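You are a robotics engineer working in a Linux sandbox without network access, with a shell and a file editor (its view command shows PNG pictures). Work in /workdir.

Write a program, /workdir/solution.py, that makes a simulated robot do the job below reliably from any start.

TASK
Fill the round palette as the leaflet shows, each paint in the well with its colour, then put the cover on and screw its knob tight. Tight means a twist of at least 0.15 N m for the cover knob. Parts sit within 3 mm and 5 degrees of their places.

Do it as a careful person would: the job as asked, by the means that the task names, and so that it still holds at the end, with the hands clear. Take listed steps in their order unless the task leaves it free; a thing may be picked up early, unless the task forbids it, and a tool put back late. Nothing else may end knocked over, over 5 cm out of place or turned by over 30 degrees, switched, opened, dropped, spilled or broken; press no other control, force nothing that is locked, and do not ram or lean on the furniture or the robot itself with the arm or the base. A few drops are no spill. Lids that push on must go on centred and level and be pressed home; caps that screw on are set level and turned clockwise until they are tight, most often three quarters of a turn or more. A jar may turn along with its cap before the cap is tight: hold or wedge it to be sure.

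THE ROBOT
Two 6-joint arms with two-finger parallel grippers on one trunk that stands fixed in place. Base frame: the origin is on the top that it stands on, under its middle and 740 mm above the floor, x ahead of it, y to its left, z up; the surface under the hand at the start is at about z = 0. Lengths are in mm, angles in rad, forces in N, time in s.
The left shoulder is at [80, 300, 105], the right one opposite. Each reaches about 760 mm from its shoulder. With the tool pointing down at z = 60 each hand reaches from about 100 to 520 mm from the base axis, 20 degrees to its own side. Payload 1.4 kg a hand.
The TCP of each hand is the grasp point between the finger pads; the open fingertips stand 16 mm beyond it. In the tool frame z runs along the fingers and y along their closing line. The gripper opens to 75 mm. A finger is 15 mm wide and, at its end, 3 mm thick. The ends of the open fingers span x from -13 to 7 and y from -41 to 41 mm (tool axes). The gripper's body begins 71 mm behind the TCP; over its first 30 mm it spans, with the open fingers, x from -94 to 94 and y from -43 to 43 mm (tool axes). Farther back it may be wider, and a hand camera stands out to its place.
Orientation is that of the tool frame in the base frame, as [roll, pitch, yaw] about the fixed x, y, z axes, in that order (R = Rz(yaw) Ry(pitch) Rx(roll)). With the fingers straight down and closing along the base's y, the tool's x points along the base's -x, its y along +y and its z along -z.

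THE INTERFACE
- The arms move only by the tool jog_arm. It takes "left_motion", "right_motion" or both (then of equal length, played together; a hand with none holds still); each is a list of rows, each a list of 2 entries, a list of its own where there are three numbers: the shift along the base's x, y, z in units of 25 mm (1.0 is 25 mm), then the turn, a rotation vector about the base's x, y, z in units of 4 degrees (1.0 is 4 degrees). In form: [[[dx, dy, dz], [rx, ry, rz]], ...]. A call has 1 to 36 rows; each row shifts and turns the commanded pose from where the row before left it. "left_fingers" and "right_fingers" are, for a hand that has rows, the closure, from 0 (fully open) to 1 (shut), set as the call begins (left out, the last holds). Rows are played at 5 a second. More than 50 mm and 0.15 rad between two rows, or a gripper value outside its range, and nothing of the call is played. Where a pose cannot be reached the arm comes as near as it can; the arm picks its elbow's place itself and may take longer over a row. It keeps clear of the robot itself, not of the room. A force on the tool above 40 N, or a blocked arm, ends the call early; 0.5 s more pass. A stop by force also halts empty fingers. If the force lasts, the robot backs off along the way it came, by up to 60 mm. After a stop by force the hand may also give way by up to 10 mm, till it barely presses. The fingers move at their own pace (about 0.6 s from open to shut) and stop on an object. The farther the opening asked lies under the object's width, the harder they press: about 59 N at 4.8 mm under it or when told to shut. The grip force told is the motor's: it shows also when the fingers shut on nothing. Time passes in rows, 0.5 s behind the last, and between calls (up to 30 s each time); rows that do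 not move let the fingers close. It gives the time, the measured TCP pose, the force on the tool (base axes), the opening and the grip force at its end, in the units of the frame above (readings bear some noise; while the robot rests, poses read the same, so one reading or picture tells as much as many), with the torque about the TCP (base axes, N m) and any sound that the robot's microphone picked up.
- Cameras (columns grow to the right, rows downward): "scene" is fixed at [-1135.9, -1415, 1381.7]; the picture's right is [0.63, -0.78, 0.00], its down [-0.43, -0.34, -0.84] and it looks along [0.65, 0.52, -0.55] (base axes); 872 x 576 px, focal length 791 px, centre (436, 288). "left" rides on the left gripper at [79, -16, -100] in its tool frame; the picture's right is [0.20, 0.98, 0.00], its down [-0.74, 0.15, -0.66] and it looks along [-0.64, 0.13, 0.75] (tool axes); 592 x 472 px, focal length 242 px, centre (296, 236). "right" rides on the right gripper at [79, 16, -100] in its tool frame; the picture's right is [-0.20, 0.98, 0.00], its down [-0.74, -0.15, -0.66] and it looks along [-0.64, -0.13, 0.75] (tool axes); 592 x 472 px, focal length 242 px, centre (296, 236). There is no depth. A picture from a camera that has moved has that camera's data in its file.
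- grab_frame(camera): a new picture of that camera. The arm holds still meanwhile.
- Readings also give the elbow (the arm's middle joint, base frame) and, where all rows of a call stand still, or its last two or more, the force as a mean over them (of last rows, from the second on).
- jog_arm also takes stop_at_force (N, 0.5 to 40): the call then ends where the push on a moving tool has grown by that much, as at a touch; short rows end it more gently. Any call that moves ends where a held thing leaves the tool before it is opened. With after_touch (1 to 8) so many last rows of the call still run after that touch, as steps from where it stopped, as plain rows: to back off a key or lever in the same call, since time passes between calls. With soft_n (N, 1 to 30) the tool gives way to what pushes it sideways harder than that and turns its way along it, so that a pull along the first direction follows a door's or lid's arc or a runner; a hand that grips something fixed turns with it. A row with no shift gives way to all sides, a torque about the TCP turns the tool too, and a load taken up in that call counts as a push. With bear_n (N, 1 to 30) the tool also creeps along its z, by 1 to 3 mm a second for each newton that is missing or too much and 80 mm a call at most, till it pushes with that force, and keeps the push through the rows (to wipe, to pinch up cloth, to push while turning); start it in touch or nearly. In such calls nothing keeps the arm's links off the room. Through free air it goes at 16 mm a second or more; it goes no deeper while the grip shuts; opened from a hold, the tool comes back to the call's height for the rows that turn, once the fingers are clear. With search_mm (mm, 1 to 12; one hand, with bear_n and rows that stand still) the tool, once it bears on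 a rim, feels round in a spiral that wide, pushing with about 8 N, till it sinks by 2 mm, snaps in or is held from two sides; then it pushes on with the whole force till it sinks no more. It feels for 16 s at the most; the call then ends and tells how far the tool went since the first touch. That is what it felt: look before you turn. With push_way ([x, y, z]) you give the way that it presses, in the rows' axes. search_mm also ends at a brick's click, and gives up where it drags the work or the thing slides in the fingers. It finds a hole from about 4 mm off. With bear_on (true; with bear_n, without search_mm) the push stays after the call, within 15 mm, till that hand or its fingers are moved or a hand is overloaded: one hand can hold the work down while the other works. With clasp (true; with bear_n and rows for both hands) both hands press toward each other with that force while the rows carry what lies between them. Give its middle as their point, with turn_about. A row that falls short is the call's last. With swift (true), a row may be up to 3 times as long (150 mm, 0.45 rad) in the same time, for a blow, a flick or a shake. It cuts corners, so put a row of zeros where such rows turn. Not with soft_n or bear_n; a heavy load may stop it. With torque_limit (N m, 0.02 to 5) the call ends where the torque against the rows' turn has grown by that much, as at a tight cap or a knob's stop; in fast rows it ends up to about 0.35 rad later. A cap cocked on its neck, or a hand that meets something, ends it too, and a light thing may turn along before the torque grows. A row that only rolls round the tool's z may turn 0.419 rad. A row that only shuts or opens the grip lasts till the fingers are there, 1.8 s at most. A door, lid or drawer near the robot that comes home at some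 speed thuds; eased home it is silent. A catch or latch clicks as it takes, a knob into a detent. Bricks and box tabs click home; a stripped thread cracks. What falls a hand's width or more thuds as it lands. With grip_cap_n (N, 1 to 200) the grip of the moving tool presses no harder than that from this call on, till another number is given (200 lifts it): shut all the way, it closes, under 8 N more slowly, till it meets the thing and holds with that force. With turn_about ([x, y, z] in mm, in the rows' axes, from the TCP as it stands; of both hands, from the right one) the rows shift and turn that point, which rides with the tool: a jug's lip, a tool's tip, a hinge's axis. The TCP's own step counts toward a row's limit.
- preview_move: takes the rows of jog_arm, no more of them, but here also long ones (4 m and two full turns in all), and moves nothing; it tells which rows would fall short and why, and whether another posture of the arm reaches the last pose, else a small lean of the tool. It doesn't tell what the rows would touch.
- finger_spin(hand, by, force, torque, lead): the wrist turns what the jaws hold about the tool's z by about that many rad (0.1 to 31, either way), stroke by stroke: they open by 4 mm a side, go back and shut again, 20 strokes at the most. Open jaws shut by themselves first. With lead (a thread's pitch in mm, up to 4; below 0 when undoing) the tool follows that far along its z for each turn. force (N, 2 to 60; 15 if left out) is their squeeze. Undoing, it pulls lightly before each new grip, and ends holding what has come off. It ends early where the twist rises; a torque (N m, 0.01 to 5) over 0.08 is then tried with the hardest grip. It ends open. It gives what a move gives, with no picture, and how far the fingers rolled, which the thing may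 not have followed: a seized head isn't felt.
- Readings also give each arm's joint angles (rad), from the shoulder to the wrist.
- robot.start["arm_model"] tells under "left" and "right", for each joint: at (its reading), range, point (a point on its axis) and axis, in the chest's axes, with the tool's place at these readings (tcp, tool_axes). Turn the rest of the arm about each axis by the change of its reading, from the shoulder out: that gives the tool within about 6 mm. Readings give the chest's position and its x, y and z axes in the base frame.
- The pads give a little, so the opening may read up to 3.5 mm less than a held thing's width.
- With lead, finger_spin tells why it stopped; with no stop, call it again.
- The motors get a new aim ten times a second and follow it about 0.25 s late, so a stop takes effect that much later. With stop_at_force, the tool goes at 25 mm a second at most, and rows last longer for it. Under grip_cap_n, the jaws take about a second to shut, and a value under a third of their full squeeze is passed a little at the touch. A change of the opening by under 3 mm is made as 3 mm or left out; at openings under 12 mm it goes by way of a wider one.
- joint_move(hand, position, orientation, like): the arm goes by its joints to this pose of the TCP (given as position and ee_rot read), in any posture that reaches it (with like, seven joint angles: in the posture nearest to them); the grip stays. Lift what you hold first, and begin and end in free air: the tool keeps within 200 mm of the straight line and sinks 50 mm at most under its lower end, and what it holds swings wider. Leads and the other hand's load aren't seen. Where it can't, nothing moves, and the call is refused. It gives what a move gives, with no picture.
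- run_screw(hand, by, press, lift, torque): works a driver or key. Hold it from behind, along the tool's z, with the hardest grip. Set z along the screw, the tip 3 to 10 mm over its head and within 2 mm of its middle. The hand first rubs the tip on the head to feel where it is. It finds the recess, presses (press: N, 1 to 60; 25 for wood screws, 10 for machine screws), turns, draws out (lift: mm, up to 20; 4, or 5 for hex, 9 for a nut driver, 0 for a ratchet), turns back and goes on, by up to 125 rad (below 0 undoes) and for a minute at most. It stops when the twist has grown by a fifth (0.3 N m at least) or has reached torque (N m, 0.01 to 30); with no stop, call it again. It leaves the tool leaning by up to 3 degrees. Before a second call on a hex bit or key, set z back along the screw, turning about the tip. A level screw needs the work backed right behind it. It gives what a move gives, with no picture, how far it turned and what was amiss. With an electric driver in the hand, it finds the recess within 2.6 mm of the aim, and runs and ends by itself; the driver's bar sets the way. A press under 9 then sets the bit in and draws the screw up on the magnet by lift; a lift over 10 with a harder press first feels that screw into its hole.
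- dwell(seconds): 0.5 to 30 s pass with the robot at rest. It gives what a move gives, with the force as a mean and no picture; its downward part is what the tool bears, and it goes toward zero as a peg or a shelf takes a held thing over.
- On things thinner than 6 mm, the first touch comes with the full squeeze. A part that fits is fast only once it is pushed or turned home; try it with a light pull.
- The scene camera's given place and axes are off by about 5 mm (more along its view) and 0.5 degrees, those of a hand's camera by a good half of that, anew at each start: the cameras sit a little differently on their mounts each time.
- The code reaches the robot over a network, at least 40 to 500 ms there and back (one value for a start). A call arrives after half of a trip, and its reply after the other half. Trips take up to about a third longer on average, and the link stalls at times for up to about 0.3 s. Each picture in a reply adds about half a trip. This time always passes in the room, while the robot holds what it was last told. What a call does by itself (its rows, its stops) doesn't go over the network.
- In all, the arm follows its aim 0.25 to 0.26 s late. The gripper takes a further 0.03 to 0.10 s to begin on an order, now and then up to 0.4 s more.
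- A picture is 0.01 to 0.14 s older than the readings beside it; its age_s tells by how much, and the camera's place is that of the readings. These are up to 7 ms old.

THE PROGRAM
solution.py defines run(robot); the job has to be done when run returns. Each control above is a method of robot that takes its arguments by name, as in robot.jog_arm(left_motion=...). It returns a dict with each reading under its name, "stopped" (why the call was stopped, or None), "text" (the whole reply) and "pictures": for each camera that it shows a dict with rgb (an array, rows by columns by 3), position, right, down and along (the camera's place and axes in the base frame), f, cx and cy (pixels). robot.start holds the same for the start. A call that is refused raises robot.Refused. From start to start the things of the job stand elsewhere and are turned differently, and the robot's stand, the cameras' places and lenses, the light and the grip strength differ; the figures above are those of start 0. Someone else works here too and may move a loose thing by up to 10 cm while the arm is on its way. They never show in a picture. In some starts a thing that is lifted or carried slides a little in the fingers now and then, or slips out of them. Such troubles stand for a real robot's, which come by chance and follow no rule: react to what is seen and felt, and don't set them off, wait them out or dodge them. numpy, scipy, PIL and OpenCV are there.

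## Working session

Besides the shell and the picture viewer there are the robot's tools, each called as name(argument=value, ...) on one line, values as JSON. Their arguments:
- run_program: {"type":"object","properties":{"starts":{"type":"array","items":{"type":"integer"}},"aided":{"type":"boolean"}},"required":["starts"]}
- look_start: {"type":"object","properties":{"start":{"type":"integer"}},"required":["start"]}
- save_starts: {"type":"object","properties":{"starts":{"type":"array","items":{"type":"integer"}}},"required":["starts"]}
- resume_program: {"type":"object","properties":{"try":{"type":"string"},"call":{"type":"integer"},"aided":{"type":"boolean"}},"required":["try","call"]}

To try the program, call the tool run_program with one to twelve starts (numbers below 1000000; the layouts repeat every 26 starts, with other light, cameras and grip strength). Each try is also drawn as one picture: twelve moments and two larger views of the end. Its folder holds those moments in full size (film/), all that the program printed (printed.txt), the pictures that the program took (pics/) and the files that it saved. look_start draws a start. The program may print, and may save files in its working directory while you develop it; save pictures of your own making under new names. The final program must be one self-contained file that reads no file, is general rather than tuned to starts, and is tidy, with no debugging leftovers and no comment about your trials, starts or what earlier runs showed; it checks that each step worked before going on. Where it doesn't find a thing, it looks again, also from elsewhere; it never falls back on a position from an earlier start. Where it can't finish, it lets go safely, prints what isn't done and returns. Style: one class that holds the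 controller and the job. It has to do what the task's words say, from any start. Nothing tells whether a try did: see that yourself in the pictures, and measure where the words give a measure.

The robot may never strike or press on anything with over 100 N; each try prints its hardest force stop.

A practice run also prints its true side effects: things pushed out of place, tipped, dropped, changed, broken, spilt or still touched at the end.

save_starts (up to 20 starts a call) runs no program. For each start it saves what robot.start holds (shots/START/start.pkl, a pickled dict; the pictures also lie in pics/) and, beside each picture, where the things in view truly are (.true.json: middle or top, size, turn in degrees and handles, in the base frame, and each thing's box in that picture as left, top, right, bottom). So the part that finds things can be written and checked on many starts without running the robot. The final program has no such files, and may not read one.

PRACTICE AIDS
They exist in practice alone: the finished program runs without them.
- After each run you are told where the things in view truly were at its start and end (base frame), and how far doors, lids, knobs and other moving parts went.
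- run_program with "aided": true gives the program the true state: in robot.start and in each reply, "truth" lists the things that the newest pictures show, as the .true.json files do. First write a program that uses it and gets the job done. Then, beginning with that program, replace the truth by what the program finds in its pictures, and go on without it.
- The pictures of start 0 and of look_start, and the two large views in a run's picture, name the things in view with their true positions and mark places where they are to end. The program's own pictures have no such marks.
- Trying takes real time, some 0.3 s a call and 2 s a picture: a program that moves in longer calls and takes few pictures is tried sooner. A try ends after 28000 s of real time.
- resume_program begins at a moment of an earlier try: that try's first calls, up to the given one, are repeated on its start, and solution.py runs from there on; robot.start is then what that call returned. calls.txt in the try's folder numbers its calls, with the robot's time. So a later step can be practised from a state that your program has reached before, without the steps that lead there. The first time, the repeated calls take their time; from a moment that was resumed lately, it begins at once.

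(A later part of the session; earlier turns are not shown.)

```bash
cd /workdir && python3 - <<'EOF'
import pickle,numpy as np
L=pickle.load(open('runs/004_start0/log.pkl','rb'))
for i in (14,15,16): print(L[i][2]['right_grip_width'],L[i][2]['right_gripper_force'])
print(L[16][2]['text']); print(L[16][2].keys())
EOF
grep -n "fall short\|preview" -A6 runs/004_start0/printed.txt | head -40; tail -20 runs/004_start0/printed.txt; sed -n 1,12p runs/004_start0/calls.txt
```

```text
75.0 0.0
0.0 45.1
38.1 0.0
time: 31.9
left_position: [398.8, 294.9, 115.6]
left_ee_rot: [-3.129, -0.005, -3.138]
left_contact_force: [-0.1, 0.0, 0.2]
left_mean force: [-0.18, 0.06, 0.23]
left_moment: [-0.02, -0.01, 0.01]
left_grip_width: 75.0
left_gripper_force: 0.1
left_joint angles: [0.009, 0.438, 0.0, 1.326, 1.381, 1.559, 0.012]
left_elbow: [192.1, 299.0, 343.9]
right_position: [280.7, -381.8, 119.6]
right_ee_rot: [-3.133, 0.154, 3.133]
right_contact_force: [-1.5, 0.5, -1.4]
right_mean force: [-1.85, 0.21, -1.17]
right_moment: [-0.02, -0.04, -0.02]
right_grip_width: 38.1
right_gripper_force: 0.0
right_joint angles: [-0.325, -0.119, 0.0, 1.943, 1.169, 1.531, -0.314]
right_elbow: [49.0, -295.8, 366.8]
right joints allow a turn about the tool's z of: [2.618, -1.745]
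chest position: [0.0, 0.1, 104.9]
chest axes: [[1.0, 0.0, 0.0], [0.0, 1.0, 0.0], [0.0, 0.0, 1.0]]
dict_keys(['stopped', 'text', 'time', 'left_position', 'left_ee_rot', 'left_contact_force', 'left_mean force', 'left_moment', 'left_grip_width', 'left_gripper_force', 'left_joint angles', 'left_elbow', 'right_position', 'right_ee_rot', 'right_contact_force', 'right_mean force', 'right_moment', 'right_grip_width', 'right_gripper_force', 'right_joint angles', 'right_elbow', "right joints allow a turn about the tool's z of", 'chest position', 'chest axes', 'truth', 'pictures'])
114:right hand would fall short: row 1 (row 1: the arm would meet the robot's body; short by 95.0 mm and 0.0 rad; no clear posture reaches the last pose from here)
115:dict_keys(['stopped', 'text', 'right hand would fall short', 'truth', 'pictures'])
116- pic real 0.4
right 1 t 62.2 err [-18.2  -0.3  -1.9] [-0.32 -8.42 -0.  ] None F [-1.2, 0.4, -1.4] real 0.2 []
right 1 t 63.0 err [-18.2  -0.4  -2.8] [-0.33 -8.48 -0.11] None F [0.0, -0.8, -0.7] real 0.3 []
right 1 t 63.7 err [-18.5  -0.2  -3.7] [-0.33 -8.42 -0.11] None F [-0.2, 0.3, -1.8] real 0.2 []
right 1 t 64.5 err [-18.4  -0.4  -3.1] [-0.33 -8.42 -0.11] None F [-0.5, 0.6, -1.3] real 0.2 []
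right 1 t 65.2 err [-18.6  -0.3  -3.1] [-0.33 -8.42 -0.11] None F [-0.3, -0.5, -1.5] real 0.2 []
left 6 t 67.0 err [-0.6 -0.9 -1.5] [-0.58  0.2   0.4 ] None F [-3.3, 1.8, -2.2] real 0.4 []
 pic real 0.3
left 3 t 68.2 err [-4.2  2.8  1.4] [-0.28  0.96 -0.28] None F [-3.6, 2.4, -1.8] real 0.3 []
 pic real 0.4
left 13 t 71.5 err [-1.9  1.3 -4.4] [0.63 1.26 0.71] None F [1.0, -1.1, -0.6] real 0.7 []
 pic real 0.4
left 27 t 77.6 err [-2.3  0.1 -3.6] [ 0.38  1.   -0.29] None F [-1.0, 1.2, -0.9] real 1.3 []
 pic real 0.5
left 2 t 78.6 err [-2.   0.5 -7.6] [ 0.2   0.9  -0.23] None F [-0.1, -0.8, -1.4] real 0.2 []
 pic real 0.3
left 10 t 81.2 err [-0.1 -1.1  2.1] [-0.2  -0.69  0.49] None F [-5.4, 1.3, -1.4] real 0.5 []
 pic real 0.3
right hand would fall short: row 1 (row 1: the arm would meet the robot's body; short by 95.0 mm and 0.0 rad; no clear posture reaches the last pose from here)
dict_keys(['stopped', 'text', 'right hand would fall short', 'truth', 'pictures'])
 pic real 0.4
1 0.8 s jog_arm
2 0.8 s grab_frame
3 2.2 s jog_arm
4 2.2 s grab_frame
5 3.2 s jog_arm
6 3.3 s grab_frame
7 4.3 s jog_arm
8 4.3 s grab_frame
9 6.5 s jog_arm
10 6.5 s grab_frame
11 8.7 s jog_arm
12 8.8 s grab_frame
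```

```bash
cd /workdir && python3 - <<'EOF'
from PIL import Image
ims=[]
for f,box in (('103_left',(200,130,380,270)),('030_right',(190,130,370,270)),('034_right',(180,100,360,240)),('099_left',(200,100,400,256)),('021_right',(150,60,380,240)),('037_right',(420,40,590,172))):
    im=Image.open(f'runs/004_start0/pics/{f}.png').convert('RGB').crop(box).rotate(180).resize((630,490),Image.BICUBIC)
    ims.append(im.point(lambda v:255*(v/255)**.7))
W=Image.new('RGB',(1890,980))
for i,im in enumerate(ims): W.paste(im,(630*(i%3),490*(i//3)))
W.save('tmp/a.png')
EOF
```

```text
(no output)
```

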